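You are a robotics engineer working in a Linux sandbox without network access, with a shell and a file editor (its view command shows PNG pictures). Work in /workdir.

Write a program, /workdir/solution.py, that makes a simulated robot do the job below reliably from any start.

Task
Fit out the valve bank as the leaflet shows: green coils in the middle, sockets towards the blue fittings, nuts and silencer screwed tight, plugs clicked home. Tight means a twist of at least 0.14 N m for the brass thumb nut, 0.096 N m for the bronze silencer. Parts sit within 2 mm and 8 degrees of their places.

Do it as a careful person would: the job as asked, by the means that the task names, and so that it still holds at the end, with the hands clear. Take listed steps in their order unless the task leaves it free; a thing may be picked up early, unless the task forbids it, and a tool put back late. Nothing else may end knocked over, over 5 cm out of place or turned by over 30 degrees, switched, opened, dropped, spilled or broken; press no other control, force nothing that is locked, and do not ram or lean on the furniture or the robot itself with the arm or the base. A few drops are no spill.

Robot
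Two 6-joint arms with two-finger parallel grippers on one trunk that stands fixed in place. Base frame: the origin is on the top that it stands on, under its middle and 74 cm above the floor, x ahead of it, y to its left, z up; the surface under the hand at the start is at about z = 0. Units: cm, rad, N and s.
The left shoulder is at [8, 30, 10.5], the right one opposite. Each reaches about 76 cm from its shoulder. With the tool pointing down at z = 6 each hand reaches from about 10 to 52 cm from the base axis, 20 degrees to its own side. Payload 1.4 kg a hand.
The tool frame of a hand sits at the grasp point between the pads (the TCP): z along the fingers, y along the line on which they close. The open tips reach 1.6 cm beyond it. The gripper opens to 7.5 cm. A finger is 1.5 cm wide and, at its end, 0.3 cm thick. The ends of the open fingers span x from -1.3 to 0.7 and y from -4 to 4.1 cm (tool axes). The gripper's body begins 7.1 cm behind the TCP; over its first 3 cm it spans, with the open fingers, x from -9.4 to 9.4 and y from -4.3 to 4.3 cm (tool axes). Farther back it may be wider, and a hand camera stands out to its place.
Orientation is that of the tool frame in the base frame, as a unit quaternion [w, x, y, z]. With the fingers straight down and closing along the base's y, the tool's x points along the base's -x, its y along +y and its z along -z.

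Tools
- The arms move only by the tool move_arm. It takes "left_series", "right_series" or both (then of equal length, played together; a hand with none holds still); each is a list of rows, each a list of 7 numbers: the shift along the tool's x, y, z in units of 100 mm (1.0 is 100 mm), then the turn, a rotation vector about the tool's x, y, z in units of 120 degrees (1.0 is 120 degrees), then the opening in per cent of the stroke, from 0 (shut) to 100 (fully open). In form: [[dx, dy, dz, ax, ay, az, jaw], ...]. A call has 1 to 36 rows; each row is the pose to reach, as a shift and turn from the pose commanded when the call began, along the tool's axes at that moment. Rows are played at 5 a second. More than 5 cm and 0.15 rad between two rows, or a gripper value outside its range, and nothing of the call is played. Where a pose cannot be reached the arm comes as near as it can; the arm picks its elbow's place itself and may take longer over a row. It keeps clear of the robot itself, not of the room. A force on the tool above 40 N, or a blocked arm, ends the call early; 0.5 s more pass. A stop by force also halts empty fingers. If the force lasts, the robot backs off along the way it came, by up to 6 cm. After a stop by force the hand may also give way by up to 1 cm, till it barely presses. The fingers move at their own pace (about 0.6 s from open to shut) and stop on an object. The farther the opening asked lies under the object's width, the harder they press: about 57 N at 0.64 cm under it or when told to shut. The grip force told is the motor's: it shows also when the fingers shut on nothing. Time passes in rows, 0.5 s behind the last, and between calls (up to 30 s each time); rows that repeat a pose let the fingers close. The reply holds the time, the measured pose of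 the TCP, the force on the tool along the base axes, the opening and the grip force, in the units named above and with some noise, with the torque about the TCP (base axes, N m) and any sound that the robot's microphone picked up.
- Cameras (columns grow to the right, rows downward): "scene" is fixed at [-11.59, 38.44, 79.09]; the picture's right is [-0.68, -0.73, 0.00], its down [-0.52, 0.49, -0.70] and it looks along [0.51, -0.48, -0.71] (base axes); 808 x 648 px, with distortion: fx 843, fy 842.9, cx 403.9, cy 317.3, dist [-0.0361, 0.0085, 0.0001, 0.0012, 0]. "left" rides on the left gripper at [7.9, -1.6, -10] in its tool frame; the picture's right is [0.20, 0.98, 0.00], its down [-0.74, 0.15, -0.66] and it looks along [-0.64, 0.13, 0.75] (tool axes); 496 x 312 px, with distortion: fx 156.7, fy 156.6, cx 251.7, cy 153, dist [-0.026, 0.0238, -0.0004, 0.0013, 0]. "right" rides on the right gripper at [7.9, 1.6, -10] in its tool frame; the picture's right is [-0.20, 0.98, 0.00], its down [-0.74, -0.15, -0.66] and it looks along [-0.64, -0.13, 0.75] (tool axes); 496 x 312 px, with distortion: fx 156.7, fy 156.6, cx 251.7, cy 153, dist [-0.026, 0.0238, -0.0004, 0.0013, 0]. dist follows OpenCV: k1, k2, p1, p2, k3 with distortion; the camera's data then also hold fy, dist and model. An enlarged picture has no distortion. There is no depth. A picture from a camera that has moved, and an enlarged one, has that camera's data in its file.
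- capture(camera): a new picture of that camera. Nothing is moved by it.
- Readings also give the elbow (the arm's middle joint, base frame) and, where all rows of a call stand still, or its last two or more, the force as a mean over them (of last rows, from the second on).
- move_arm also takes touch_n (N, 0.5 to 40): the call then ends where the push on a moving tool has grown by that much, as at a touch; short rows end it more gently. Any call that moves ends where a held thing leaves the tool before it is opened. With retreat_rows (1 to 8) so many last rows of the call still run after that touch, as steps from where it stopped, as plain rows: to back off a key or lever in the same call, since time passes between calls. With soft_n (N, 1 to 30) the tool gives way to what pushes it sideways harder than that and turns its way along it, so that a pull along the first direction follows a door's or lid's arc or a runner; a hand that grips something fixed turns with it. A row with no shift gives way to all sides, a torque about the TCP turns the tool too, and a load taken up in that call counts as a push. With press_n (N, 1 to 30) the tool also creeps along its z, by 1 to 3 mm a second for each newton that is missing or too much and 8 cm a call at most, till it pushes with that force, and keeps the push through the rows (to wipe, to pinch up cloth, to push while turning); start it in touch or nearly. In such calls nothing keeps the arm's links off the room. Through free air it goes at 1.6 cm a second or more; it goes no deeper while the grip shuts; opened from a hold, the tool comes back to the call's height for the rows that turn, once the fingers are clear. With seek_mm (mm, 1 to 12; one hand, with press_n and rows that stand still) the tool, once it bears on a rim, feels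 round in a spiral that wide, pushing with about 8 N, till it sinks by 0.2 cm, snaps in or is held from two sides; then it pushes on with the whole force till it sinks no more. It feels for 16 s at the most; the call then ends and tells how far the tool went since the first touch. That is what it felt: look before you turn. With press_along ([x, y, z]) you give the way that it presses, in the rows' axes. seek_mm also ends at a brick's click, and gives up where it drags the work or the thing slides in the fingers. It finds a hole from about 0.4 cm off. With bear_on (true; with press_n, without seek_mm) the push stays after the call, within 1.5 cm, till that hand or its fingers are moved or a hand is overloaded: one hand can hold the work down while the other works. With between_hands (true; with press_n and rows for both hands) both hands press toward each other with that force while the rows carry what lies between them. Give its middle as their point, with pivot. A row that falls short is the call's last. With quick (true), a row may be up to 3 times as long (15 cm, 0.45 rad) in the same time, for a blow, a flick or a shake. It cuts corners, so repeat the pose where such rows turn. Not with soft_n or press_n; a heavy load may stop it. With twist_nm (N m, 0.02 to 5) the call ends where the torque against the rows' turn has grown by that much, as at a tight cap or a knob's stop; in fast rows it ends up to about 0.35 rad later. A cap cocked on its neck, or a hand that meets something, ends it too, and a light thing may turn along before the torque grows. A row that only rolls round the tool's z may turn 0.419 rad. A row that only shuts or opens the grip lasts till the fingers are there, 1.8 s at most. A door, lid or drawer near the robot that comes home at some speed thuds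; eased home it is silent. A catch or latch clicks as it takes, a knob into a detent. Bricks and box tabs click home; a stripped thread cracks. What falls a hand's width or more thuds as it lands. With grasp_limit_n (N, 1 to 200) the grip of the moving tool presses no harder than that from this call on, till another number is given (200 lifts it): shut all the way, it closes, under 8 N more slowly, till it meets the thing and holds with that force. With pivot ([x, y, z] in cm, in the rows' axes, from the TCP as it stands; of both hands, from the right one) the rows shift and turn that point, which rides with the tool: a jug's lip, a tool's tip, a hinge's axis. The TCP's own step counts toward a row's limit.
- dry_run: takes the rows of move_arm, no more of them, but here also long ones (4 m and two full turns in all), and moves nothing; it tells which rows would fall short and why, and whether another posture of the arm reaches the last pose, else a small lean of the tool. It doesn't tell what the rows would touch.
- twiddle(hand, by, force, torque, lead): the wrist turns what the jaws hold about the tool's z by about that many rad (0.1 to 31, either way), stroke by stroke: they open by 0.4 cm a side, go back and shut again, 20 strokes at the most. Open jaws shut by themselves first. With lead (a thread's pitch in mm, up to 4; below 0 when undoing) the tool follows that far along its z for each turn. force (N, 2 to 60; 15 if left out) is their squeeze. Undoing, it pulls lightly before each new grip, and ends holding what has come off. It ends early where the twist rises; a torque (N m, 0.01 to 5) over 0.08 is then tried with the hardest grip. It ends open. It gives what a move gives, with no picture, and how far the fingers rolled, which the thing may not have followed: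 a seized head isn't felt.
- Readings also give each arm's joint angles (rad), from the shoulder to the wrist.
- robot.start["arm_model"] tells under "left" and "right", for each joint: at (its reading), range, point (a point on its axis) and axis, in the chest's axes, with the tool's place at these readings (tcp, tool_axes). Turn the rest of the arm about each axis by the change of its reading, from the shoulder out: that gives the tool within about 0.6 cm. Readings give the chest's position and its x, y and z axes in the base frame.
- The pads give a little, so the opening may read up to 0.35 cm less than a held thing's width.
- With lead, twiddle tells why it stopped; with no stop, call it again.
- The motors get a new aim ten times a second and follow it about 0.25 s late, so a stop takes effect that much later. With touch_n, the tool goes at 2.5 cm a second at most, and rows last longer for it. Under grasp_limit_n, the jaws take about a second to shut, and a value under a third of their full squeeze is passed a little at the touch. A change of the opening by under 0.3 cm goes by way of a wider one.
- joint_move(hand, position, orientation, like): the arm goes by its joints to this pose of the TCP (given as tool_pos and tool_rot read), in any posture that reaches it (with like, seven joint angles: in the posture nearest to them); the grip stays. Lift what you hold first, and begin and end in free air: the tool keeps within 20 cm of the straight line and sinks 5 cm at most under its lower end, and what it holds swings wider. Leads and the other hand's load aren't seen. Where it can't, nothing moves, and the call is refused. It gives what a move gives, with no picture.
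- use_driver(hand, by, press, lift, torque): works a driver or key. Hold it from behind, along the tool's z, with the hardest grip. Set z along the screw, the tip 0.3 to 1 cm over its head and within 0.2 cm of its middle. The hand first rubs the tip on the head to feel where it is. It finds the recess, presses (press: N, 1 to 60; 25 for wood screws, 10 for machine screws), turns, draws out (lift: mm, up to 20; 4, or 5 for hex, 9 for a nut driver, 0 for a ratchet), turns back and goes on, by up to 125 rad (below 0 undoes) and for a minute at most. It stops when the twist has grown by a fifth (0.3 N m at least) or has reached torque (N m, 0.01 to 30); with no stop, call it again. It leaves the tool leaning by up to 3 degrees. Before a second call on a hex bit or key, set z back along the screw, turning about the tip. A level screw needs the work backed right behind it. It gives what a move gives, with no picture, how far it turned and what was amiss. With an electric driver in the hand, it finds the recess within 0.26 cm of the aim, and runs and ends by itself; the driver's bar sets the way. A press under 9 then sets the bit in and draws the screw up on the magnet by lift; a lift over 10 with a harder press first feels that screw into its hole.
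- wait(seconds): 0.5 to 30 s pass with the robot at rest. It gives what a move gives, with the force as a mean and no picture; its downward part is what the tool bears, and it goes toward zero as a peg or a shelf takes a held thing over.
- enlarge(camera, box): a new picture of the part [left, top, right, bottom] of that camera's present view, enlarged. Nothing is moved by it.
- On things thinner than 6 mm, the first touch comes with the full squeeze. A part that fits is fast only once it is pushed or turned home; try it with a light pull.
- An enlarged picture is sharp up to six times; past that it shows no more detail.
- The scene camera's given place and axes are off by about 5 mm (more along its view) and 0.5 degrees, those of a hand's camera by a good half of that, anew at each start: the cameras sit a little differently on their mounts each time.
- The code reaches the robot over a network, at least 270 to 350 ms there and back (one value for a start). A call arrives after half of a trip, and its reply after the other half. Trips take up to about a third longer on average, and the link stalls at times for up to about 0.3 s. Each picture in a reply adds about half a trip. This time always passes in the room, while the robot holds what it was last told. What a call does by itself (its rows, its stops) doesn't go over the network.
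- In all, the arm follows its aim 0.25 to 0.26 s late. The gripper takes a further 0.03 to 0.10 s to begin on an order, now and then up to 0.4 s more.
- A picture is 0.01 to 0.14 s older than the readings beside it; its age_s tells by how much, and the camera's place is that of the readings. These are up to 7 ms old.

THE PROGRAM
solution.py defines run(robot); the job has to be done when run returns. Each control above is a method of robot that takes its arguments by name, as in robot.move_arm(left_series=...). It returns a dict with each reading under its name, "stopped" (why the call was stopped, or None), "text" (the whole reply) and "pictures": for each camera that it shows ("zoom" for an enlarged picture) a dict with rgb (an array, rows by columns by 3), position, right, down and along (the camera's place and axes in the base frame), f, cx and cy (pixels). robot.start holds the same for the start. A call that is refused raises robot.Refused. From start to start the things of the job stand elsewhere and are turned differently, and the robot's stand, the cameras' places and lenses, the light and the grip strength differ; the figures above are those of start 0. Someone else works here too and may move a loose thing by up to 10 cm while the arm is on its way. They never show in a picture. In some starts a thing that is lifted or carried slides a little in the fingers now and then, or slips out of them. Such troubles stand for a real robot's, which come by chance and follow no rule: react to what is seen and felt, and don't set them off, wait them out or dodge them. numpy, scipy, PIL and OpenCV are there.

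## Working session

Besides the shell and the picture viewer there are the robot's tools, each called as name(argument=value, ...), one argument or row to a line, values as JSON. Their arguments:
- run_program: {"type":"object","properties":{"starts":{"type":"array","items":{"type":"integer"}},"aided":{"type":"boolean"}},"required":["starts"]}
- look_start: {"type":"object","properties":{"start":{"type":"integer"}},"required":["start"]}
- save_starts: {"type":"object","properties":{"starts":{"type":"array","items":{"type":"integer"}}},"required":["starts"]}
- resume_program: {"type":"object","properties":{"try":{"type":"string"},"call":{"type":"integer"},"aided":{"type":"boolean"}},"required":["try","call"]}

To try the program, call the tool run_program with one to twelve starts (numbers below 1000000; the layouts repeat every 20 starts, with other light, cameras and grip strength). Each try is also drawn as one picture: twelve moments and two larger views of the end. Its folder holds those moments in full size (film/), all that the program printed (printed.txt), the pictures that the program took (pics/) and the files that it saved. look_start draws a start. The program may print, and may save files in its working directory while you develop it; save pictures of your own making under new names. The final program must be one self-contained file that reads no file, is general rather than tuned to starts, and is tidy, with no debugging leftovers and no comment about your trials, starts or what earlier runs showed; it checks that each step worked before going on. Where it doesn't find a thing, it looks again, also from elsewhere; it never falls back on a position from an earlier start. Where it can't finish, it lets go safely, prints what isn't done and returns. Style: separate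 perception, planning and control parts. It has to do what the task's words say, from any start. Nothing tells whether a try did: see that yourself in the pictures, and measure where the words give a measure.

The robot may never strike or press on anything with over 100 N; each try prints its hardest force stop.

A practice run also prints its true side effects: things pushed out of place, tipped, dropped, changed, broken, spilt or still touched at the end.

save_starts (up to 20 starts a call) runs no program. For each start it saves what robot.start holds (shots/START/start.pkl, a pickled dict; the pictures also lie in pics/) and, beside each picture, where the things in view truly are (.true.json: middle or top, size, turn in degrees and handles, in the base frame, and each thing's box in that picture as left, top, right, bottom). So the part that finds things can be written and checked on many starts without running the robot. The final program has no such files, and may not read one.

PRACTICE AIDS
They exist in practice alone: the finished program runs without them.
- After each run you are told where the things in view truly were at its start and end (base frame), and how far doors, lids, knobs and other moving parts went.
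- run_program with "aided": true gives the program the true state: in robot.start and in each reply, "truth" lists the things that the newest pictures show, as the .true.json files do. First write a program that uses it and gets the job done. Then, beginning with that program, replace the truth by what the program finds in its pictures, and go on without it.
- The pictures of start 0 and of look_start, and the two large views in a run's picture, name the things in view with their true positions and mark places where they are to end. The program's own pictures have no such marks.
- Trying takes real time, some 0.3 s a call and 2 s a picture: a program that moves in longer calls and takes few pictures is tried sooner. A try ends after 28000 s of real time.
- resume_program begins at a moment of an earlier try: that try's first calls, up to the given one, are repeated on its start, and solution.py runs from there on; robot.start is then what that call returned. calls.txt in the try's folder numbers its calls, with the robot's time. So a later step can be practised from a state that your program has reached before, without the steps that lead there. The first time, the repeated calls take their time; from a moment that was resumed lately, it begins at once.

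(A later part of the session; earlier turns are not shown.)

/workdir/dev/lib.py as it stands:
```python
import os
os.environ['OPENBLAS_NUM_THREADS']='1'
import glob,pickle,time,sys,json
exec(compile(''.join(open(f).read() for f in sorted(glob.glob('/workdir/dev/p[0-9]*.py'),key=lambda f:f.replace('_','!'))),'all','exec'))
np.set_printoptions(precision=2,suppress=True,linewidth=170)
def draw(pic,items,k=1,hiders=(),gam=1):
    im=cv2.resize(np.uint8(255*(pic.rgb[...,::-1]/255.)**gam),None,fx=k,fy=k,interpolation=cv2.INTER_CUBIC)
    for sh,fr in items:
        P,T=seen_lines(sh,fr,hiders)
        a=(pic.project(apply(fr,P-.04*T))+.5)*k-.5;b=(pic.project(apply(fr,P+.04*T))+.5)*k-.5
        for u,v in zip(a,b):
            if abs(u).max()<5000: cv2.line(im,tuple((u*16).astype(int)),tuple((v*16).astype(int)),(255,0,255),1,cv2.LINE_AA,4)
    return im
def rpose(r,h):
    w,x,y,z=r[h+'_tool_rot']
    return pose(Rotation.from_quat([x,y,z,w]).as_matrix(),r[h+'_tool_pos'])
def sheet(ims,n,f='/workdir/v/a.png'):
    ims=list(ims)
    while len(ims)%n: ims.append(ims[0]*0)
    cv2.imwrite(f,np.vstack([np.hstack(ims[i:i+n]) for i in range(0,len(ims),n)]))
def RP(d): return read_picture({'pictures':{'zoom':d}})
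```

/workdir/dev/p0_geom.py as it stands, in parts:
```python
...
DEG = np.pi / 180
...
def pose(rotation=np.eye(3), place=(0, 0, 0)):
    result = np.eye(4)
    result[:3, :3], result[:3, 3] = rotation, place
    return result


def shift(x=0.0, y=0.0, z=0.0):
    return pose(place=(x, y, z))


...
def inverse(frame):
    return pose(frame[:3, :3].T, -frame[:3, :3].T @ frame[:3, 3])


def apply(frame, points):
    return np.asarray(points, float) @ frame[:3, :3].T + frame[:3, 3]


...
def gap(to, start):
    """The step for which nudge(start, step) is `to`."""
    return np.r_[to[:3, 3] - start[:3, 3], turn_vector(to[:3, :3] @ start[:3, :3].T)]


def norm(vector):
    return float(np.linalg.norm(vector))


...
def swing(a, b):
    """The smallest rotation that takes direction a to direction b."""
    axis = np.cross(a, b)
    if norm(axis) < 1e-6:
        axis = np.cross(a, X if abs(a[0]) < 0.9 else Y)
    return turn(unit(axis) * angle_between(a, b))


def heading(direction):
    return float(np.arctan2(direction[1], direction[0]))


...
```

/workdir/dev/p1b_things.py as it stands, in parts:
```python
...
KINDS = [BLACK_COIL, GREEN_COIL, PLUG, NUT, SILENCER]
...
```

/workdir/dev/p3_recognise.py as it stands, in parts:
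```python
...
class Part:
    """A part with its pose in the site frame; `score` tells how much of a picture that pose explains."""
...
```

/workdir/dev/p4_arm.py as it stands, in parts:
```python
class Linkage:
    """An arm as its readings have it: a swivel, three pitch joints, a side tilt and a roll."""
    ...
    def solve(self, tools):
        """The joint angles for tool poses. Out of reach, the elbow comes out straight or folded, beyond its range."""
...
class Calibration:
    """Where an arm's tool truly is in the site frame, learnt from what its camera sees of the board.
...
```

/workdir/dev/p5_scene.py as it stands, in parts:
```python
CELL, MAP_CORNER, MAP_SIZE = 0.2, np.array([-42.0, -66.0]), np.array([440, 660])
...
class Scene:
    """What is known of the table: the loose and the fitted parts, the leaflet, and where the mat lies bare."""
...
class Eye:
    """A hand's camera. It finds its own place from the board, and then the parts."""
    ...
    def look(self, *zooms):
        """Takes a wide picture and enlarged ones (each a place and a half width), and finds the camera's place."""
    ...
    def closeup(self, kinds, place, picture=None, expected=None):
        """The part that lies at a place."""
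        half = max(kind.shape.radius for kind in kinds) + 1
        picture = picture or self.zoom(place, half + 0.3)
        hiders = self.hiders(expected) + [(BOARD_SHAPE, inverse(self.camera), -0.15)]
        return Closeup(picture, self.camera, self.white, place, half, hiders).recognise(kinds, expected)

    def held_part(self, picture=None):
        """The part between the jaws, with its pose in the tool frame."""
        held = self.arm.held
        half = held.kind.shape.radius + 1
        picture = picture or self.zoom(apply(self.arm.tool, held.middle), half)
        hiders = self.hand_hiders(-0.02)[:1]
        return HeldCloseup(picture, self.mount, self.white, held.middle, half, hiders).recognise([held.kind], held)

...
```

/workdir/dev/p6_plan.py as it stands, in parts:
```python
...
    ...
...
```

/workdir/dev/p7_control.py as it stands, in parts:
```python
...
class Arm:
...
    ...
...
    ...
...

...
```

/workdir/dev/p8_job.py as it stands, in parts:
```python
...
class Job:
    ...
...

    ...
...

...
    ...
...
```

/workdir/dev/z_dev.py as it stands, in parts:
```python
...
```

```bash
BLACK_COIL = Kind("black coil", coil_shape(BLACK), [BLACK], 2, 1, [Z, Y, -Y, -Z, -X], COIL_HOLDS)
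GREEN_COIL = Kind("green coil", coil_shape(GREEN), [GREEN], 2, 1, [Z, Y, -Y, -Z, -X], COIL_HOLDS)
PLUG = Kind("plug", plug_shape(), [ORANGE], 4, 4, [Z, X, -Z],
            [(Y, 2.05, (0, 0, 2.4), [(1.0, 0.35), (0.65, 0), (0.35, 0)])])
NUT = Kind("nut", nut_shape(), [BRASS], 4, 24, [Z, X, -Z], [(Y, 2.17, (0, 0, 0.75), [(0.5, 0), (0.3, 0), (0.1, 0)])])
SILENCER = Kind("silencer", silencer_shape(), [BRASS, BRONZE], 1, 24, [Z, unit(Y - 0.07 * Z), -Z],
                [(Y, 1.62, (0, 0, 2.75), [(0.85, 0), (0.5, 0), (0.15, 0)])])
'''+s[b:]
s=s.replace("the point to grip, and how far the fingertips may reach past that point.","the point to grip, and the ways in which the fingertips may stand to that\n    point: how far past it, and how far towards the camera.")
open('p1b_things.py','w').write(s)
s=open('p0_geom.py').read().replace('import itertools','import functools\nimport itertools');open('p0_geom.py','w').write(s)
E
cat > p6_plan.py <<'E'


# ======================================================================================================================
# Planning
# ======================================================================================================================

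FINGERTIP = 1.587
JAW_PLAY = 1.1      # how much wider than a part the jaws open round it
DOWN = np.diag([-1.0, 1.0, -1.0, 1.0])


def stamp(heights, shape, frame):
    """Raises a height map to the top of each solid of a shape."""
    for corners, _, _ in shape.solids:
        corners = apply(frame, corners)
        cells = cv2.convexHull(np.round(((corners[:, :2] - MAP_CORNER) / CELL - 0.5)[:, ::-1] * 8).astype(np.int32))
        np.maximum(heights, cv2.fillConvexPoly(np.zeros_like(heights), cells, float(corners[:, 2].max()), shift=3), heights)
    return heights


BOARD_HEIGHTS = stamp(np.zeros(MAP_SIZE, np.float32), BOARD_SHAPE, shift())


@functools.lru_cache(maxsize=None)
def hand_points(width):
    """Points over the gripper, in the tool frame, with all that its fingers sweep as they open round this width."""
    points = []
    for side in (-1, 1):
        sections = np.array(finger_sections(width, side))
        sections[:, 2:, 1] += side * JAW_PLAY / 2
        for level, count in ((0, 3), (0.25, 3), (0.55, 4), (1, 4), (1.3, 4), (1.65, 4), (2, 4)):
            lower = min(int(level), 1)
            section = sections[lower] + (level - lower) * (sections[lower + 1] - sections[lower])
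            points += [*np.linspace(section[2], section[3], count), *section[:2]]
    points += [(x, y, -7.1) for x in np.linspace(-9.4, 0.6, 5) for y in np.linspace(-4.3, 4.3, 4)]
    points += [(x, y, z) for x, z in ((4, -8), (7.5, -8.8), (10.2, -9.2), (10.2, -12.5), (-9.4, -10)) for y in (-3, 0, 3)]
    return np.array(points)


WRIST_POINTS = np.array([(x, y, z) for x in (-9.5, -5, 4) for y in (-3.3, 3.3) for z in (-3.3, 3.3)])


class Terrain:
    """The heights of all that a hand must keep clear of, grown by three margins, and those of the cloth."""

    MARGINS = ((0.2, 0.03, 25.0), (0.6, 0.08, 0.5), (1.6, 0.16, 0.12))     # sideways, upward per cm from the tips, cost

    def __init__(self, scene, without=None):
        self.heights = BOARD_HEIGHTS.copy()
        behind, along, _ = np.moveaxis(apply(inverse(scene.leaflet), MAP), -1, 0)
        sheet = (behind > -0.2) & ((np.abs(along) < 21.6) | (not scene.leaflet_found))
        self.heights[sheet] = np.minimum((behind[sheet] + 0.4) / np.tan(27 * DEG), 27)
        for place, radius, height in scene.posts:
            self.heights[np.linalg.norm(MAP[..., :2] - place[:2], axis=-1) < radius] = height
        for part in scene.loose + scene.fitted:
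            if part is not without:
                stamp(self.heights, part.kind.shape, part.frame)
        self.levels = [cv2.dilate(self.heights, disc(margin)) for margin, _, _ in self.MARGINS]
        self.cloth = scene.heap()

    @staticmethod
    def cells(points):
        cells = np.clip(((points[..., :2] - MAP_CORNER) / CELL).astype(np.int32), 0, MAP_SIZE - 1)
        return cells[..., 0] * MAP_SIZE[1] + cells[..., 1]

    def crowding(self, linkage, tools, joints, points):
        """The cost of how near the hand comes to things, for each of these tool poses."""
        wrists = tools @ shift(*-linkage.tip) @ axis_spins(2, -joints[:, 5])
        lever = np.r_[np.linalg.norm(points - FINGERTIP * Z, axis=1), [20] * len(WRIST_POINTS)]
        points = np.concatenate([carry(tools, points), carry(wrists, WRIST_POINTS)], axis=1)
        cells, cost = self.cells(points), 0
        for level, (_, slope, weight) in zip(self.levels, self.MARGINS):
            cost = cost + weight * np.clip((level.take(cells) + 0.1 + slope * lever - points[..., 2]).max(axis=1), 0, 1.5)
        return cost + 0.4 * np.maximum((self.cloth.take(cells) + 0.5 - points[..., 2]).max(axis=1), 0)

    def spots(self, radius, count=20):
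        """Places, well spread, where a flat and free patch of this radius lies."""
        flat = cv2.dilate(self.heights, disc(radius)) - cv2.erode(self.heights, disc(radius)) < 0.05
        free = flat & (np.abs(self.heights - ground(MAP)) < 0.05) & (cv2.dilate(self.cloth, disc(radius + 2)) < 0)
        free &= (MAP[..., 0] > -17) & (MAP[..., 0] < 15) & (np.abs(MAP[..., 1]) < 27)
        places = (MAP + self.heights[..., None] * Z)[::2, ::2][free[::2, ::2]]
        distances, spots = np.linalg.norm(places - (-12, 0, 0), axis=1) * -1 + 1e3, []
        for _ in range(min(count, len(places))):
            spots.append(places[distances.argmax()])
            distances = np.minimum(distances, np.linalg.norm((places - spots[-1]) * (1, 1, 4), axis=1))
        return spots


class Grasp:
    """A pose of the tool in a part's frame, the part's width there, and what such a grasp costs."""

    def __init__(self, frame, width, cost=0.0):
        self.frame, self.width, self.cost = frame, width, cost


@functools.lru_cache(maxsize=None)
def grasps_of(kind):
    grasps = []
    for closing, width, point, stands in kind.holds:
        for sign, angle, (rank, (depth, offset)) in itertools.product((1, -1)[:1 + (kind.folds == 1)],
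                                                                     np.arange(0, 360, 15) * DEG, enumerate(stands)):
            frame = pose(swing(Y, sign * closing) @ turn(Y * angle), point) @ shift(offset, 0, depth - FINGERTIP)
            if kind.shape.distance(apply(frame, hand_points(width + 0.3))).min() > 0.05:
                grasps.append(Grasp(frame, width, 0.12 * rank))
    return grasps


class Options:
    """Ways to hold a part at given placements. Each placement has a number, shared by those that look alike."""

    def __init__(self, grasps, rotations, places, numbers, steepest):
        frames = np.array([grasp.frame for grasp in grasps])
        axes = np.einsum("pi,gij->pgj", rotations[:, 2, :3], frames[:, :3, :3])
        level = np.abs(axes[..., 1])
        turned, self.grasp = np.nonzero((level <= max(level.min() + 0.06, 0.06)) & (-axes[..., 2] > np.cos(steepest)))
        self.number = (numbers[turned] + (numbers.max() + 1) * np.arange(len(places))[:, None]).ravel()
        self.placement = np.concatenate([shift(*place) @ rotations[turned] for place in places])
        self.grasp = np.tile(self.grasp, len(places))
        self.tool = self.placement @ frames[self.grasp]
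        self.width = np.array([grasp.width for grasp in grasps])[self.grasp]
        self.bias = np.array([grasp.cost for grasp in grasps])[self.grasp] + 0.5 * (1 + self.tool[:, 2, 2])

    def costs(self, arm, terrain, rise, sweep=(0.0,)):
        """What each way costs for an arm that comes down to it from `rise` above and may roll to these angles."""
        calibration, linkage = arm.calibration, arm.linkage
        costs = np.full(len(self.tool), np.inf)
        for width in np.unique(self.width):
            rows = np.flatnonzero(self.width == width)
            for rows in np.array_split(rows, 1 + len(rows) // 4000):
                room = linkage.room(calibration.rough_joints(shift(z=rise) @ self.tool[rows]))
                rows, room, crowding = rows[room > 0.03], room[room > 0.03], 0
                for roll in sweep:
                    tools = self.tool[rows] @ spin(Z * roll)
                    joints = calibration.rough_joints(tools)
                    room = np.minimum(room, linkage.room(joints))
                    crowding = np.maximum(crowding, terrain.crowding(linkage, tools, joints, hand_points(width)))
                costs[rows] = np.where(room > 0.03, self.bias[rows] + crowding + 2 * np.maximum(0.15 - room, 0), np.inf)
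        for tool in arm.failures:
            costs[np.abs(self.tool - tool)[:, :3].reshape(-1, 12).max(axis=1) < 0.6] += 3
        return costs


def least(count, groups, values):
    result = np.full(count, np.inf)
    np.minimum.at(result, groups, values)
    return result


class Route:
    """The cheapest ways to bring one part to its seat: at once, or by setting it down and taking it anew."""

    RISKS = {(NUT, 1): 1.5, (SILENCER, 0): 0.8, (PLUG, 0): 0.1}

    def __init__(self, arms, scene, part, step):
        self.arms, self.part, self.kind, self.step = arms, part, part.kind, step
        self.terrain, self.grasps = Terrain(scene, part), grasps_of(part.kind)
        self.rests, self.spots, self.values = None, None, None
        seats = self.seats(self.grasps)
        self.onward = {arm: least(len(self.grasps), seats.grasp, self.seat_costs(seats, arm)) for arm in arms}

    def seats(self, grasps):
        return Options(grasps, self.step.seat @ self.kind.copies, [0 * Z], np.zeros(self.kind.folds, int),
                       6 * DEG if self.step.torque else 35 * DEG)

    def seat_costs(self, seats, arm):
        sweep = (0, -50 * DEG, 50 * DEG) if self.step.torque else (0,)
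        facing = 0.1 * (1 + seats.tool[:, 0, 0])
        return seats.costs(arm, self.terrain, self.step.depth + 0.6, sweep) + 3 * (1 + seats.tool[:, 2, 2]) + facing

    def stops(self, grasps):
        options = Options(grasps, self.rests[0], self.spots, self.rests[1], 50 * DEG)
        options.bias += self.rests[2][options.number % (self.rests[1].max() + 1)] / 2
        return options

    def allow_stops(self):
        """Works out what it costs to go on from each pose in which the part could be set down."""
        kind, rotations, numbers, risks = self.kind, [], [], []
        lying = self.part.frame[2, 2] < 0.9
        for index, up in enumerate(kind.rests[:3 if kind.folds == 1 else 2] if lying else kind.rests[:1]):
            for rotation in kind.turned_up(up, 15 * DEG):
                frame = pose(rotation, -rotation @ kind.shape.middle)
                frame = shift(z=-apply(frame, kind.shape.corners)[:, 2].min()) @ frame
                rotations += list(frame @ kind.copies)
                numbers += [len(risks)] * kind.folds
                risks.append(self.RISKS.get((kind, index), 0.0))
        self.rests = np.array(rotations), np.array(numbers), np.array(risks)
        self.spots = self.terrain.spots(kind.shape.radius + 0.3)
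        stops = self.stops(self.grasps)
        costs = {arm: stops.costs(arm, self.terrain, 2.5) for arm in self.arms}
        for _ in range(3):
            self.values = np.min([least(len(risks) * len(self.spots), stops.number,
                                        1 + costs[arm] + self.onward[arm][stops.grasp]) for arm in self.arms], axis=0)
            for arm in self.arms:
                detour = least(len(self.grasps), stops.grasp, costs[arm] + self.values[stops.number])
                self.onward[arm] = np.minimum(self.onward[arm], detour)

    def pick(self, frame, preferred=None):
        """The cost, the arm and the grasp with which to take the part from this pose."""
        options = Options(self.grasps, frame @ self.kind.copies, [0 * Z], np.zeros(self.kind.folds, int), 50 * DEG)
        costs = {arm: options.costs(arm, self.terrain, 2.5) for arm in self.arms}
        if preferred:
            arm, tool = preferred
            costs[arm] = costs[arm] - 0.3 * (np.sum(options.tool[:, :3, :3] * tool[:3, :3], axis=(1, 2)) > 2.96)
        while True:
            totals = np.array([costs[arm] + self.onward[arm][options.grasp] for arm in self.arms])
            if self.values is not None or totals.min(initial=np.inf) < 1.6:
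                break
            self.allow_stops()
        if not np.isfinite(totals).any():
            return np.inf, None, None
        side, best = np.unravel_index(totals.argmin(), totals.shape)
        return totals.min(), self.arms[side], Grasp(inverse(frame) @ options.tool[best], options.width[best])

    def place(self, arm):
        """The pose to which the arm should bring the part that it holds, and whether that is its seat."""
        frame, kind = arm.held.frame, self.kind
        across = spin(Z * (heading(frame[1, :3]) - np.pi / 2)) if kind.folds > 4 else shift()
        grasps = [Grasp(inverse(frame @ across), round(arm.width, 1))]
        seats = self.seats(grasps)
        costs = self.seat_costs(seats, arm)
        if self.values is None and costs.min(initial=np.inf) > 1.6:
            self.allow_stops()
        if self.values is not None:
            stops = self.stops(grasps)
            distances = np.linalg.norm(stops.tool[:, :3, 3] - arm.tool[:3, 3], axis=1)
            totals = stops.costs(arm, self.terrain, 2.5) + np.minimum(self.values[stops.number], 50) + 0.004 * distances
            if totals.min(initial=np.inf) < costs.min(initial=np.inf):
                return stops.placement[totals.argmin()] @ inverse(across), False
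        return (seats.placement[costs.argmin()] @ inverse(across), True) if np.isfinite(costs).any() else (None, False)


def within_reach(arm, tool):
    """The joints for a tool pose, pitched outward or drawn inward as little as the arm's reach demands."""
    out = unit((tool[:3, 3] - apply(arm.calibration.base, arm.linkage.foot)) * (1, 1, 0))
    changes = sorted(itertools.product(np.arange(0, 50, 2), np.arange(0, 20, 2)), key=lambda one: one[0] + 4 * one[1])
    joints = arm.calibration.rough_joints(np.array([
        nudge(tool, np.r_[-inward * out, np.cross(out, Z) * pitch * DEG]) for pitch, inward in changes]))
    room = arm.linkage.room(joints)
    return np.clip(joints[np.minimum(room, 0.03).argmax()], arm.linkage.low + 0.02, arm.linkage.high - 0.02)


def spaced(linkage, waypoints, step):
    """Joint angles along a path, eased at its ends, of which none is more than `step` rows from the one before."""
    fine = np.vstack([np.linspace(a, b, 12, endpoint=False) for a, b in zip(waypoints, waypoints[1:])] + [waypoints[-1]])
    tools = linkage.tool(fine)
    turns = np.arccos(np.clip((np.sum(tools[1:, :3, :3] * tools[:-1, :3, :3], axis=(1, 2)) - 1) / 2, -1, 1))
    shifts = np.linalg.norm(np.diff(tools[:, :3, 3], axis=0), axis=1)
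    run = np.r_[0, np.cumsum(np.maximum(turns / 0.14, shifts / 4.0) + 1e-9)]
    rows = np.arange(int(np.ceil(run[-1] / step)) + 2)
    paces = np.minimum(np.minimum(rows + 1, len(rows) - rows) / 3, 1)
    return np.array([np.interp(np.cumsum(paces) / paces.sum() * run[-1], run, angles) for angles in fine.T]).T


def plan_path(arm, terrain, goal):
    """Waypoints from where the arm is to these joints: up, across at a height that clears everything, and down."""
    calibration, linkage, start = arm.calibration, arm.linkage, arm.joints
    ends = calibration.tool(start), calibration.tool(goal)
    points = hand_points(round(max(arm.width, arm.opening) - JAW_PLAY / 2, 1))
    if arm.held:
        points = np.vstack([points, apply(arm.held.frame, arm.held.kind.shape.corners[::2])])
    best = np.inf, None
    for height, back in itertools.product((0, 7, 10, 12.5, 15, 19, 23), (0, 7)):
        up, down = ([within_reach(arm, shift(-back * share ** 2, 0, share * max(height - end[2, 3], 0)) @ end)
                     for share in (0.25, 0.5, 1) if height > end[2, 3] or back] for end in ends)
        waypoints = [start, *up, *down[::-1], goal]
        joints = spaced(linkage, waypoints, 0.35)
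        tools = calibration.rough_tools(joints)
        crowding = terrain.crowding(linkage, tools, joints, points)
        away = np.min([np.linalg.norm(carry(tools, points[::20]) - apply(end, points[::20]), axis=2).max(axis=1)
                       for end in ends], axis=0)
        lowered = terrain.crowding(linkage, shift(z=-1.2) @ tools, joints, points) * (away > 3)
        best = min(best, (4 * crowding.max() + min(lowered.max(), 10) + 0.004 * len(joints), waypoints), key=lambda one: one[0])
    return best[1]
E
python3 - <<'E'
s=open('p4_arm.py').read()
s=s.replace('''    def joints(self, tool):''','''    def rough_tools(self, joints):
        base, offset = nudge(self.base, self.values[18:24]), nudge(np.eye(4), self.values[24:])
        return base @ self.linkage.tool(joints + self.bends(joints, self.values)) @ offset

    def joints(self, tool):''').replace("1.5, 1.5, 0.4, [0.5 * DEG] * 3","2.0, 2.0, 0.4, 0.5 * DEG, 0.5 * DEG, 1.5 * DEG")
open('p4_arm.py','w').write(s)
E
cat > p7_control.py <<'E'


# ======================================================================================================================
# Control
# ======================================================================================================================

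FULL_OPENING = 7.5
SHAKE = np.outer([1, -0.7, 0.45, -0.25, 0], [0.015, 0.015, -0.015, 0.025, 0.025, 0.025])


class Setback(Exception):
    """A move did not go as planned; the job goes on from what is seen next."""


class Arm:
    """One arm: its readings, the pose that it was last told, and the part that it holds."""

    def __init__(self, robot, side, base, scene):
        self.robot, self.side = robot, side
        self.linkage = Linkage(robot.start, side)
        self.calibration = Calibration(self.linkage, base)
        self.take(robot.start)
        self.aim, self.opening = self.read, FULL_OPENING
        self.held, self.failures, self.parked = None, [], False
        self.eye = Eye(robot, self, scene)

    def take(self, reply):
        w, x, y, z = reply[f"{self.side}_tool_rot"]
        self.read = pose(Rotation.from_quat([x, y, z, w]).as_matrix(), reply[f"{self.side}_tool_pos"])
        self.width = reply[f"{self.side}_gripper_width"]
        return reply

    @property
    def joints(self):
        return self.linkage.solve(self.read)

    @property
    def tool(self):
        return self.calibration.tool(self.joints)

    def rows(self, aims):
        steps = inverse(self.aim) @ np.asarray(aims)
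        jaw = np.clip(100 * self.opening / FULL_OPENING, 0, 100)
        return {f"{self.side}_series": [[*map(float, step[:3, 3] / 10), *map(float, turn_vector(step[:3, :3]) / (120 * DEG)),
                                         float(jaw)] for step in steps]}

    def play(self, aims, **options):
        """Sends the tool through these poses, given as the readings have them."""
        reply = self.take(self.robot.move_arm(**self.rows(aims), **options))
        yielded = reply["stopped"] or "press_n" in options or norm(gap(aims[-1], self.read)[:3]) > 2
        self.aim, self.parked = self.read if yielded else aims[-1], False
        return reply

    def can_follow(self, waypoints):
        reply = self.robot.dry_run(**self.rows(self.linkage.tool(np.array(waypoints))))
        return "would fall short:" not in reply["text"]

    def follow(self, waypoints, pace=1.0, shake=0.0):
        """Moves along a path of joint angles. A fading shake at its end frees the joints from their friction."""
        joints = spaced(self.linkage, [self.linkage.solve(self.aim), *waypoints], pace)
        aims = self.linkage.tool(np.vstack([joints, joints[-1] + shake * SHAKE]) if shake else joints)
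        for chunk in np.array_split(aims, 1 + (len(aims) - 1) // 36):
            reply = self.play(chunk)
            if reply["stopped"] or norm(gap(chunk[-1], self.read)[:3]) > 2:
                raise Setback(f"the {self.side} arm did not get there: {reply['stopped']}")
        if shake:
            self.aim = self.read

    def go(self, tool, pace=0.5, shake=0.0):
        self.follow([self.calibration.joints(tool)], pace, shake)

    def grip(self, opening):
        self.opening = opening
        return self.play([self.aim])
E
cat > p8_job.py <<'E'


class Step:
    """A step of the leaflet: a kind of part, its seat, how far it goes down into that seat, and its twist (N m)."""

    def __init__(self, name, kind, seat, depth, torque=0.0):
        self.name, self.kind, self.seat, self.depth, self.torque = name, kind, seat, depth, torque


STEPS = ([Step(f"coil {number}", kind, stem, STEM_HEIGHT) for number, (kind, stem)
          in enumerate(zip((BLACK_COIL, GREEN_COIL, GREEN_COIL, BLACK_COIL), STEMS), 1)]
         + [Step(f"nut {number}", NUT, stem @ shift(z=COIL_HEIGHT), STEM_HEIGHT - COIL_HEIGHT, 0.2)
            for number, stem in enumerate(STEMS, 1)]
         + [Step(f"plug {number}", PLUG, stem @ SOCKET, SOCKET_RIM - SOCKET[2, 3]) for number, stem in enumerate(STEMS, 1)]
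         + [Step("silencer", SILENCER, PORT @ shift(z=-0.8), 0.8, 0.14)])
LOOKALIKES = [[BLACK_COIL], [GREEN_COIL], [PLUG], [NUT, SILENCER]]


class Job:
    def __init__(self, robot):
        self.robot, self.scene = robot, Scene()
        width, height = np.shape(robot.start["pictures"]["scene"]["rgb"])[1::-1]
        site, _ = find_board(*read_picture(robot.enlarge(camera="scene", box=[0, 0, width, height])))
        self.arms = [Arm(robot, side, inverse(site), self.scene) for side in ("left", "right")]
        self.place_posts(inverse(site))
        self.leaflet_poses = np.array([shift(x, y) @ spin(Z * yaw * DEG) for x in np.arange(20, 30, 0.3)
                                       for y in np.arange(-22, 22, 0.6) for yaw in np.arange(-6, 6.1, 1.5)])
        self.leaflet_votes = np.zeros(len(self.leaflet_poses))

    def place_posts(self, base):
        self.scene.posts = [(apply(base, (0, 0, 0)), 6.5, 60)]
        self.scene.posts += [(apply(base, arm.linkage.foot), 5.5, 13) for arm in self.arms]

    def travel(self, arm, goal, shake=0.0):
        for other in self.arms:
            if other is not arm:
                self.park(other)
        arm.follow(plan_path(arm, Terrain(self.scene), goal)[1:], shake=shake)

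    def park(self, arm):
        if not arm.parked:
            outward = spin(Z * np.sign(arm.linkage.foot[1]) * 25 * DEG)
            rest = arm.calibration.base @ shift(*arm.linkage.foot[:2]) @ outward @ shift(27, 0, 22) @ DOWN
            arm.follow(plan_path(arm, Terrain(self.scene), within_reach(arm, rest))[1:])
            arm.parked = True

    def missing(self, kind):
        parts = self.scene.loose + self.scene.fitted + [arm.held for arm in self.arms if arm.held]
        return kind.count - sum(part.kind is kind for part in parts)

    def take_stock(self, eye):
        """Drops the parts that the newest wide picture no longer shows, and adds those that it shows anew."""
        scene = self.scene
        scene.loose = [part for part in scene.loose if not eye.is_gone(part)]
        for kinds in LOOKALIKES:
            for place in eye.strays(kinds)[:6]:
                if any(self.missing(kind) > 0 for kind in kinds):
                    part = eye.closeup(kinds, place)
                    if part.sure and all(norm(part.middle - other.middle) > 1.2 for other in scene.loose + scene.fitted):
                        scene.loose.append(part)

    def view_from(self, arm, x, y, z, yaw=0):
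        side = np.sign(arm.linkage.foot[1])
        self.travel(arm, within_reach(arm, shift(x, side * y, z) @ spin(Z * side * yaw * DEG) @ DOWN))

    def survey(self):
        for arm in self.arms:
            for number, (view, opening) in enumerate((((-4, 12, 17), 7.5), ((9, 15, 16), 3.0), ((7, 27, 19), 7.5),
                                                      ((-12, 19, 17), 3.0))):
                arm.opening = opening
                self.view_from(arm, *view)
                if number < 2:
                    arm.eye.find_mount()
                arm.eye.look()
                arm.eye.map_mat()
                self.leaflet_votes += arm.eye.leaflet_evidence(self.leaflet_poses)
                self.scene.leaflet = self.leaflet_poses[self.leaflet_votes.argmax()]
                self.place_posts(nudge(arm.calibration.base, arm.calibration.values[18:24]))
                self.take_stock(arm.eye)
        self.scene.leaflet_found = True
E
cat > z_dev.py <<'E'


# ---- development only
import pickle, time, traceback, zlib, base64
np.set_printoptions(precision=2, suppress=True, linewidth=200)
LOG = {'calls': [], 'close': [], 'truth': {}, 'marks': []}
OUT = open('log.txt', 'w')
def say(*a): print('%d %.0f' % (len(LOG['calls']), LOG.get('t', 0)), *a, file=OUT, flush=True)
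class Spy:
    def __init__(s, r): s.r = r; s.start = r.start; s.Refused = r.Refused; s.npic = 0
    def __getattr__(s, n):
        def f(**k):
            r = getattr(s.r, n)(**k); LOG['t'] = r.get('t', LOG.get('t', 0))
            LOG['calls'].append((n, k, {a: b for a, b in r.items() if a != 'pictures'}))
            if 'truth' in r: LOG['truth'] = r['truth']
            if r.get('stopped') or n in ('twiddle',) or (n == 'move_arm' and len(k) > 1): say('  >', n, {a: b for a, b in k.items() if 'series' not in a}, '| stopped', r.get('stopped'), '|', words(r))
            return r
        return f
def words(r):
    return ' / '.join(l for l in r['text'].split('\n') if l.strip() and not any(l.startswith(p) for p in ('left_', 'right_', 'chest', 't:')))[:400]
def tag(sh):
    for k in KINDS:
        if sh is k.shape: return k.name
    return 'board' if sh is BOARD_SHAPE else round(2 * abs(sh.solids[0][0][0, 1]), 2)
def spy_closeup(cls):
    init, rec = Closeup.__init__, cls.recognise
    def recognise(s, kinds, expected=None):
        t = time.process_time(); r = rec(s, kinds, expected); P = s.picture
        LOG['close'].append(dict(call=len(LOG['calls']), cls=cls.__name__, jpg=cv2.imencode('.jpg', P.rgb, [1, 96])[1], focal=P.focal, centre=P.centre, args=s.args, hiders=[(tag(a), b, c) for a, b, c in s.hiders],
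            kinds=[k.name for k in kinds], expected=expected and expected.frame, result=(r.kind.name, r.frame, r.sure, r.support), truth=LOG['truth']))
        e = gap(r.frame, expected.frame) if expected else None
        say(cls.__name__, len(LOG['close']) - 1, r.kind.name, r.sure, r.middle, 'tilt %.0f' % (angle_between(r.frame[:3, 2], Z) / DEG), np.array(getattr(r, 'note', 0)), ('moved', r.middle - expected.middle, e[3:] / DEG) if expected else '')
        return r
    cls.recognise = recognise
_init = Closeup.__init__
def init(s, picture, camera, white, place, half, hiders): s.args = (camera, white, place, half); _init(s, picture, camera, white, place, half, hiders)
Closeup.__init__ = init; spy_closeup(Closeup); spy_closeup(HeldCloseup)
_locate = Eye.locate
def locate(s, pictures):
    ok = _locate(s, pictures); a, n, e = s.note; say('locate', s.arm.side, ok, '%.2f' % a, n, e[:3], e[3:] / DEG, 'at', s.arm.tool[:3, 3]); return ok
Eye.locate = locate
_play = Arm.play
def play(s, aims, **o):
    q0 = s.joints; a0 = s.aim; r = _play(s, aims, **o); LOG['marks'].append((len(LOG['calls']), s.side, q0, s.linkage.solve(np.array([a0, *aims])), s.joints, s.tool, r[s.side + '_wrist_force'], s.width)); return r
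Arm.play = play
def dev(main):
    def run(robot):
        t = time.process_time()
        try: main(Spy(robot))
        except BaseException as e:
            say(traceback.format_exc()); print(traceback.format_exc()[-600:])
        say('cpu', time.process_time() - t); pickle.dump(LOG, open('log.pkl', 'wb'))
    return run
E
cat > build.sh <<'E'
#!/bin/bash
# build.sh [extra files]: concatenates the parts into solution.py
cd /workdir/dev; cat p0_geom.py p1_shape.py p1b_things.py p2_fit.py p3_recognise.py p4_arm.py p5_scene.py p6_plan.py p7_control.py p8_job.py "$@" > ../solution.py; python3 -m py_compile ../solution.py
E
chmod +x build.sh
cat > x1.py <<'E'
@dev
def run(robot):
    job = Job(robot); job.survey(); sc = job.scene
    say('leaflet', sc.leaflet[:2, 3], heading(sc.leaflet[:3, 0]) / DEG, job.leaflet_votes.max(), 'missing', [job.missing(k) for k in KINDS])
    say(robot.dry_run(left_series=[[0, 0, -.1, 0, 0, 0, 100]])['text'])
    LOG['state'] = dict(loose=[(p.kind.name, p.frame) for p in sc.loose], leaflet=sc.leaflet, bare=np.packbits(sc.bare), posts=sc.posts, cal=[(a.calibration.base, a.calibration.values, a.calibration.covariance) for a in job.arms], start={k: v for k, v in robot.start.items() if k != 'pictures'})
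    print('missing', [job.missing(k) for k in KINDS])
E
cat > t7.py <<'E'
from lib import *
class R:
    class Refused(Exception): pass
    def __init__(s,n): s.start=pickle.load(open(f'../shots/{n}/start.pkl','rb'))
    def enlarge(s,camera,box): return {'pictures':{'zoom':s.start['pictures'][camera]}}
for n in (0,4,12):
    job=Job(R(n))
    for arm in job.arms:
        side=np.sign(arm.linkage.foot[1])
        for x,y,z in ((-4,12,17),(9,15,16),(7,27,19),(-12,19,17)):
            t=time.time();g=within_reach(arm,shift(x,side*y,z)@DOWN);W=plan_path(arm,Terrain(job.scene),g);J=spaced(arm.linkage,W,1);T=arm.calibration.rough_tools(J)
            print(n,arm.side,T[-1,:3,3],'pitch %.0f'%(angle_between(T[-1,:3,2],-Z)/DEG),len(J),'zmax %.1f'%T[:,2,3].max(),'crowd %.2f'%Terrain(job.scene).crowding(arm.linkage,T,J,hand_points(7.)).max(),'%.1fs'%(time.time()-t));arm.read=arm.linkage.tool(g)
print([len(grasps_of(k)) for k in KINDS])
E
python3 t7.py
```

```text
0 left [-4. 12. 17.] pitch 4 13 zmax 19.0 crowd 1.83 0.5s
0 left [ 9. 15. 16.] pitch 10 6 zmax 17.0 crowd 0.00 0.5s
0 left [ 7. 27. 19.] pitch 8 6 zmax 19.0 crowd 0.00 0.4s
0 left [-12.  19.  17.] pitch 0 8 zmax 19.0 crowd 0.00 0.4s
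0 right [ -4. -12.  17.] pitch 0 7 zmax 17.0 crowd 0.00 0.5s
0 right [  9. -15.  16.] pitch 4 6 zmax 17.2 crowd 0.00 0.5s
0 right [  7. -27.  19.] pitch 8 6 zmax 19.0 crowd 0.00 0.4s
0 right [-12. -19.  17.] pitch 6 8 zmax 19.9 crowd 0.00 0.5s
4 left [-4. 12. 17.] pitch 0 7 zmax 17.0 crowd 0.00 0.5s
4 left [ 9. 15. 16.] pitch 2 6 zmax 17.3 crowd 0.00 0.5s
4 left [ 7. 27. 19.] pitch 8 6 zmax 19.0 crowd 0.00 0.4s
4 left [-12.  19.  17.] pitch 10 8 zmax 20.2 crowd 0.00 0.5s
4 right [ -4. -12.  17.] pitch 6 14 zmax 19.0 crowd 1.60 0.5s
4 right [  9. -15.  16.] pitch 12 6 zmax 17.0 crowd 0.00 0.4s
4 right [  7. -27.  19.] pitch 10 6 zmax 19.0 crowd 0.00 0.4s
4 right [-12. -19.  17.] pitch 0 8 zmax 18.9 crowd 0.00 0.4s
12 left [-4. 12. 17.] pitch 0 9 zmax 17.0 crowd 0.00 0.5s
12 left [ 9. 15. 16.] pitch 2 6 zmax 17.0 crowd 0.00 0.4s
12 left [ 7. 27. 19.] pitch 6 6 zmax 19.0 crowd 0.00 0.4s
12 left [-12.  19.  17.] pitch 6 8 zmax 19.2 crowd 0.00 0.4s
12 right [ -4. -12.  17.] pitch 0 9 zmax 17.0 crowd 0.00 0.5s
12 right [  9. -15.  16.] pitch 2 6 zmax 17.0 crowd 0.00 0.4s
12 right [  7. -27.  19.] pitch 6 6 zmax 19.0 crowd 0.00 0.4s
12 right [-12. -19.  17.] pitch 12 8 zmax 19.5 crowd 0.00 0.4s
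[146, 146, 72, 72, 72]
```

```bash
cd /workdir/dev; sed -i 's/self.terrain, 2.5)/self.terrain, HOVER)/g; s/^DOWN = /HOVER = 3.0         # how far above a grasp or a setting-down the hand stops to look\nDOWN = /' p6_plan.py; cat >> p6_plan.py <<'E'


def tool_for(target, held, near):
    """The tool pose close to `near` that brings the held part to the target, or to a pose that looks the same."""
    now = near @ held.frame
    if held.kind.folds > 4:
        target = pose(swing(now[:3, 2], target[:3, 2]) @ now[:3, :3], target[:3, 3])
    else:
        target = max(target @ held.kind.copies, key=lambda copy: np.sum(copy[:3, :3] * now[:3, :3]))
    return target @ inverse(held.frame)
E
cat >> p8_job.py <<'E'

    def approach(self, route, arm, grasp):
        """Brings a hand over a part and looks at it closely. Returns the arm and the grasp once the two agree."""
        part = route.part
        for _ in range(4):
            tool = part.frame @ grasp.frame
            arm.opening = grasp.width + JAW_PLAY
            self.travel(arm, within_reach(arm, shift(z=HOVER) @ tool), shake=1)
            picture, = arm.eye.look((part.middle, part.kind.shape.radius + 1.3))
            seen = arm.eye.closeup([part.kind], part.middle, picture, part)
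            if not seen.sure:
                self.scene.loose.remove(part)
                self.take_stock(arm.eye)
                raise Setback(f"the {part.kind.name} is not where it was")
            part.frame, looked = seen.frame, arm
            _, arm, grasp = route.pick(part.frame, (arm, tool))
            if arm is None:
                raise Setback(f"no hand can take the {part.kind.name}")
            change = gap(part.frame @ grasp.frame, tool)
            if arm is looked and norm(change[:3]) < 1.0 and norm(change[3:]) < 12 * DEG:
                return arm, grasp
        raise Setback(f"the {part.kind.name} looks different each time")

    def pick(self, part, arm, grasp):
        tool = part.frame @ grasp.frame
        arm.opening = grasp.width + JAW_PLAY
        arm.follow([arm.calibration.joints(shift(z=height) @ tool) for height in (HOVER - 0.6, 1.2, 0.2)], 0.3)
        arm.trim(tool, 0.12)
        miss = (inverse(tool) @ arm.tool)[:3, 3]
        arm.grip(0)
        self.scene.loose.remove(part)
        arm.held = Part(part.kind, shift(-miss[0], 0, -miss[2]) @ inverse(grasp.frame))
        arm.go(shift(z=HOVER) @ tool, 0.3)
        self.check_held(arm)

    def check_held(self, arm, picture=None):
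        seen = arm.eye.held_part(picture) if arm.width > 0.8 else None
        if not (seen and seen.sure):
            raise Setback(f"the {arm.held.kind.name} is not in the hand as it should be")
        arm.held = seen

    def line_up(self, arm, target, height):
        """Brings the held part to this height above a target, by what the hand's camera sees of both."""
        tool = target @ inverse(arm.held.frame)
        self.travel(arm, within_reach(arm, shift(z=height + 0.5) @ tool), shake=1)
        for _ in range(3):
            pictures = arm.eye.look((apply(arm.tool, arm.held.middle), arm.held.kind.shape.radius + 0.6), (target[:3, 3], 6))
            self.check_held(arm, pictures[0])
            tool = tool_for(target, arm.held, tool)
            miss = gap(shift(z=height) @ tool, arm.tool)
            arm.trim(shift(z=height) @ tool, 0.05, shake=1)
            if norm(miss[:2]) < 0.3 and norm(miss[3:]) < 1.5 * DEG:
                break
        return tool

    def let_go(self, arm, rise=HOVER):
        part = Part(arm.held.kind, arm.tool @ arm.held.frame)
        arm.grip(arm.width + JAW_PLAY)
        arm.held = None
        arm.follow([within_reach(arm, shift(z=height) @ arm.tool) for height in (rise / 2, rise)], 0.3)
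        return part
E
cat >> p7_control.py <<'E'

    def trim(self, tool, tolerance, shake=0.0):
        """Moves on, against the joints' friction, till the tool is near this pose."""
        for _ in range(3):
            miss = gap(tool, self.tool)
            if norm(miss[:3]) < tolerance and norm(miss[3:]) < 12 * tolerance * DEG:
                break
            joints = self.linkage.solve(self.aim) + self.calibration.joints(tool) - self.joints
            self.follow([joints], 0.5, shake)
E
cat >> z_dev.py <<'E'
KN = {k.name: k for k in KINDS}
def pk(p): return p and (p.kind.name, p.frame)
def upk(p): return p and Part(KN[p[0]], p[1])
def save(job, name):
    sc = job.scene
    st = dict(call=len(LOG['calls']), loose=[pk(p) for p in sc.loose], fitted=[pk(p) for p in sc.fitted], leaflet=sc.leaflet, bare=np.packbits(sc.bare), posts=sc.posts, start=LOG['start'],
              arms=[dict(cal={k: v for k, v in vars(a.calibration).items() if k != 'linkage'}, arm=dict(read=a.read, aim=a.aim, opening=a.opening, width=a.width, parked=a.parked), held=pk(a.held),
                         eye={k: getattr(a.eye, k) for k in ('told_mount', 'mount', 'white', 'size', 'located')}) for a in job.arms])
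    LOG.setdefault('states', {})[name] = st; say('STATE', name); pickle.dump(LOG['states'], open('states.pkl', 'wb'))
def keep_start(robot): LOG['start'] = {k: v for k, v in robot.start.items() if k not in ('pictures', 'truth', 'text')}
def restore(robot, st):
    job = Job.__new__(Job); job.robot = robot; sc = job.scene = Scene(); LOG['start'] = st['start']
    sc.loose, sc.fitted = [upk(p) for p in st['loose']], [upk(p) for p in st['fitted']]
    sc.leaflet, sc.leaflet_found, sc.posts = st['leaflet'], True, st['posts']; sc.bare = np.unpackbits(st['bare']).reshape(MAP_SIZE) > 0
    job.arms = []
    for side, s in zip(('left', 'right'), st['arms']):
        a = Arm.__new__(Arm); a.robot, a.side, a.failures = robot, side, []; a.linkage = Linkage(st['start'], side); a.calibration = Calibration(a.linkage, np.eye(4))
        vars(a.calibration).update(s['cal']); vars(a).update(s['arm']); a.held = upk(s['held'])
        a.eye = Eye.__new__(Eye); vars(a.eye).update(s['eye'], robot=robot, arm=a, scene=sc); job.arms.append(a)
    return job
def true_of(job, kind, place):
    """the true middle, in the site frame, of the part of this kind nearest to the place"""
    T = LOG['truth'] or []
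    for t in T:
        if t['name'] == 'valve board': LOG['site'] = np.array([t['centre'][0] - 5.5, t['centre'][1], 0])
        if t['name'] == 'valve manifold': LOG['site'] = np.array([t['centre'][0] + .2, t['centre'][1], 0]) if 'site' not in LOG else LOG['site']
    c = [(np.array(t['centre']) - LOG.get('site', 0), t['tilt'], t['yaw']) for t in T if t['name'].split()[-1] == kind.name.split()[-1]]
    return min(c, key=lambda t: norm(t[0] - place), default=None)
E
cat > x1.py <<'E'
@dev
def run(robot):
    import os
    keep_start(robot); LOG['truth'] = robot.start.get('truth'); say(os.getcwd(), os.path.exists('/workdir/dev/lib.py'), os.cpu_count())
    job = Job(robot); true_of(job, NUT, Z); job.survey(); sc = job.scene
    say('leaflet', sc.leaflet[:2, 3], heading(sc.leaflet[:3, 0]) / DEG, job.leaflet_votes.max(), 'missing', [job.missing(k) for k in KINDS])
    say(robot.dry_run(left_series=[[0, 0, -.1, 0, 0, 0, 100]])['text'])
    save(job, 'survey')
    for step in STEPS[:4]:
        picks = [(*route.pick(route.part.frame), route) for route in (Route(job.arms, sc, p, step) for p in sc.loose if p.kind is step.kind)]
        cost, arm, grasp, route = min(picks, key=lambda p: p[0]); say(step.name, 'costs', [p[0] for p in picks], arm.side)
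        arm, grasp = job.approach(route, arm, grasp); job.pick(route.part, arm, grasp); say('width', arm.width)
        target, seated = route.place(arm); say('target', target[:3, 3], seated)
        if not seated: break
        tool = job.line_up(arm, target, step.depth + .3)
        say('true', true_of(job, step.kind, arm.tool[:3, 3]), 'est', apply(arm.tool, arm.held.middle))
        for h in (step.depth - .7, step.depth - 1.8, 1.0, -.2):
            say('miss', (arm.tool @ arm.held.frame)[:3, 3] - target[:3, 3]); arm.follow([arm.calibration.joints(shift(z=h) @ tool)], .12); say(LOG['marks'][-1][6])
        say('miss', (arm.tool @ arm.held.frame)[:3, 3] - target[:3, 3])
        part = job.let_go(arm); sc.fitted.append(part); p, = arm.eye.look((part.middle, 5)); arm.eye.closeup([part.kind], part.middle, p, part)
        say('true', true_of(job, step.kind, part.middle)); save(job, step.name)
E
./build.sh z_dev.py x1.py
```

```text
(no output)
```

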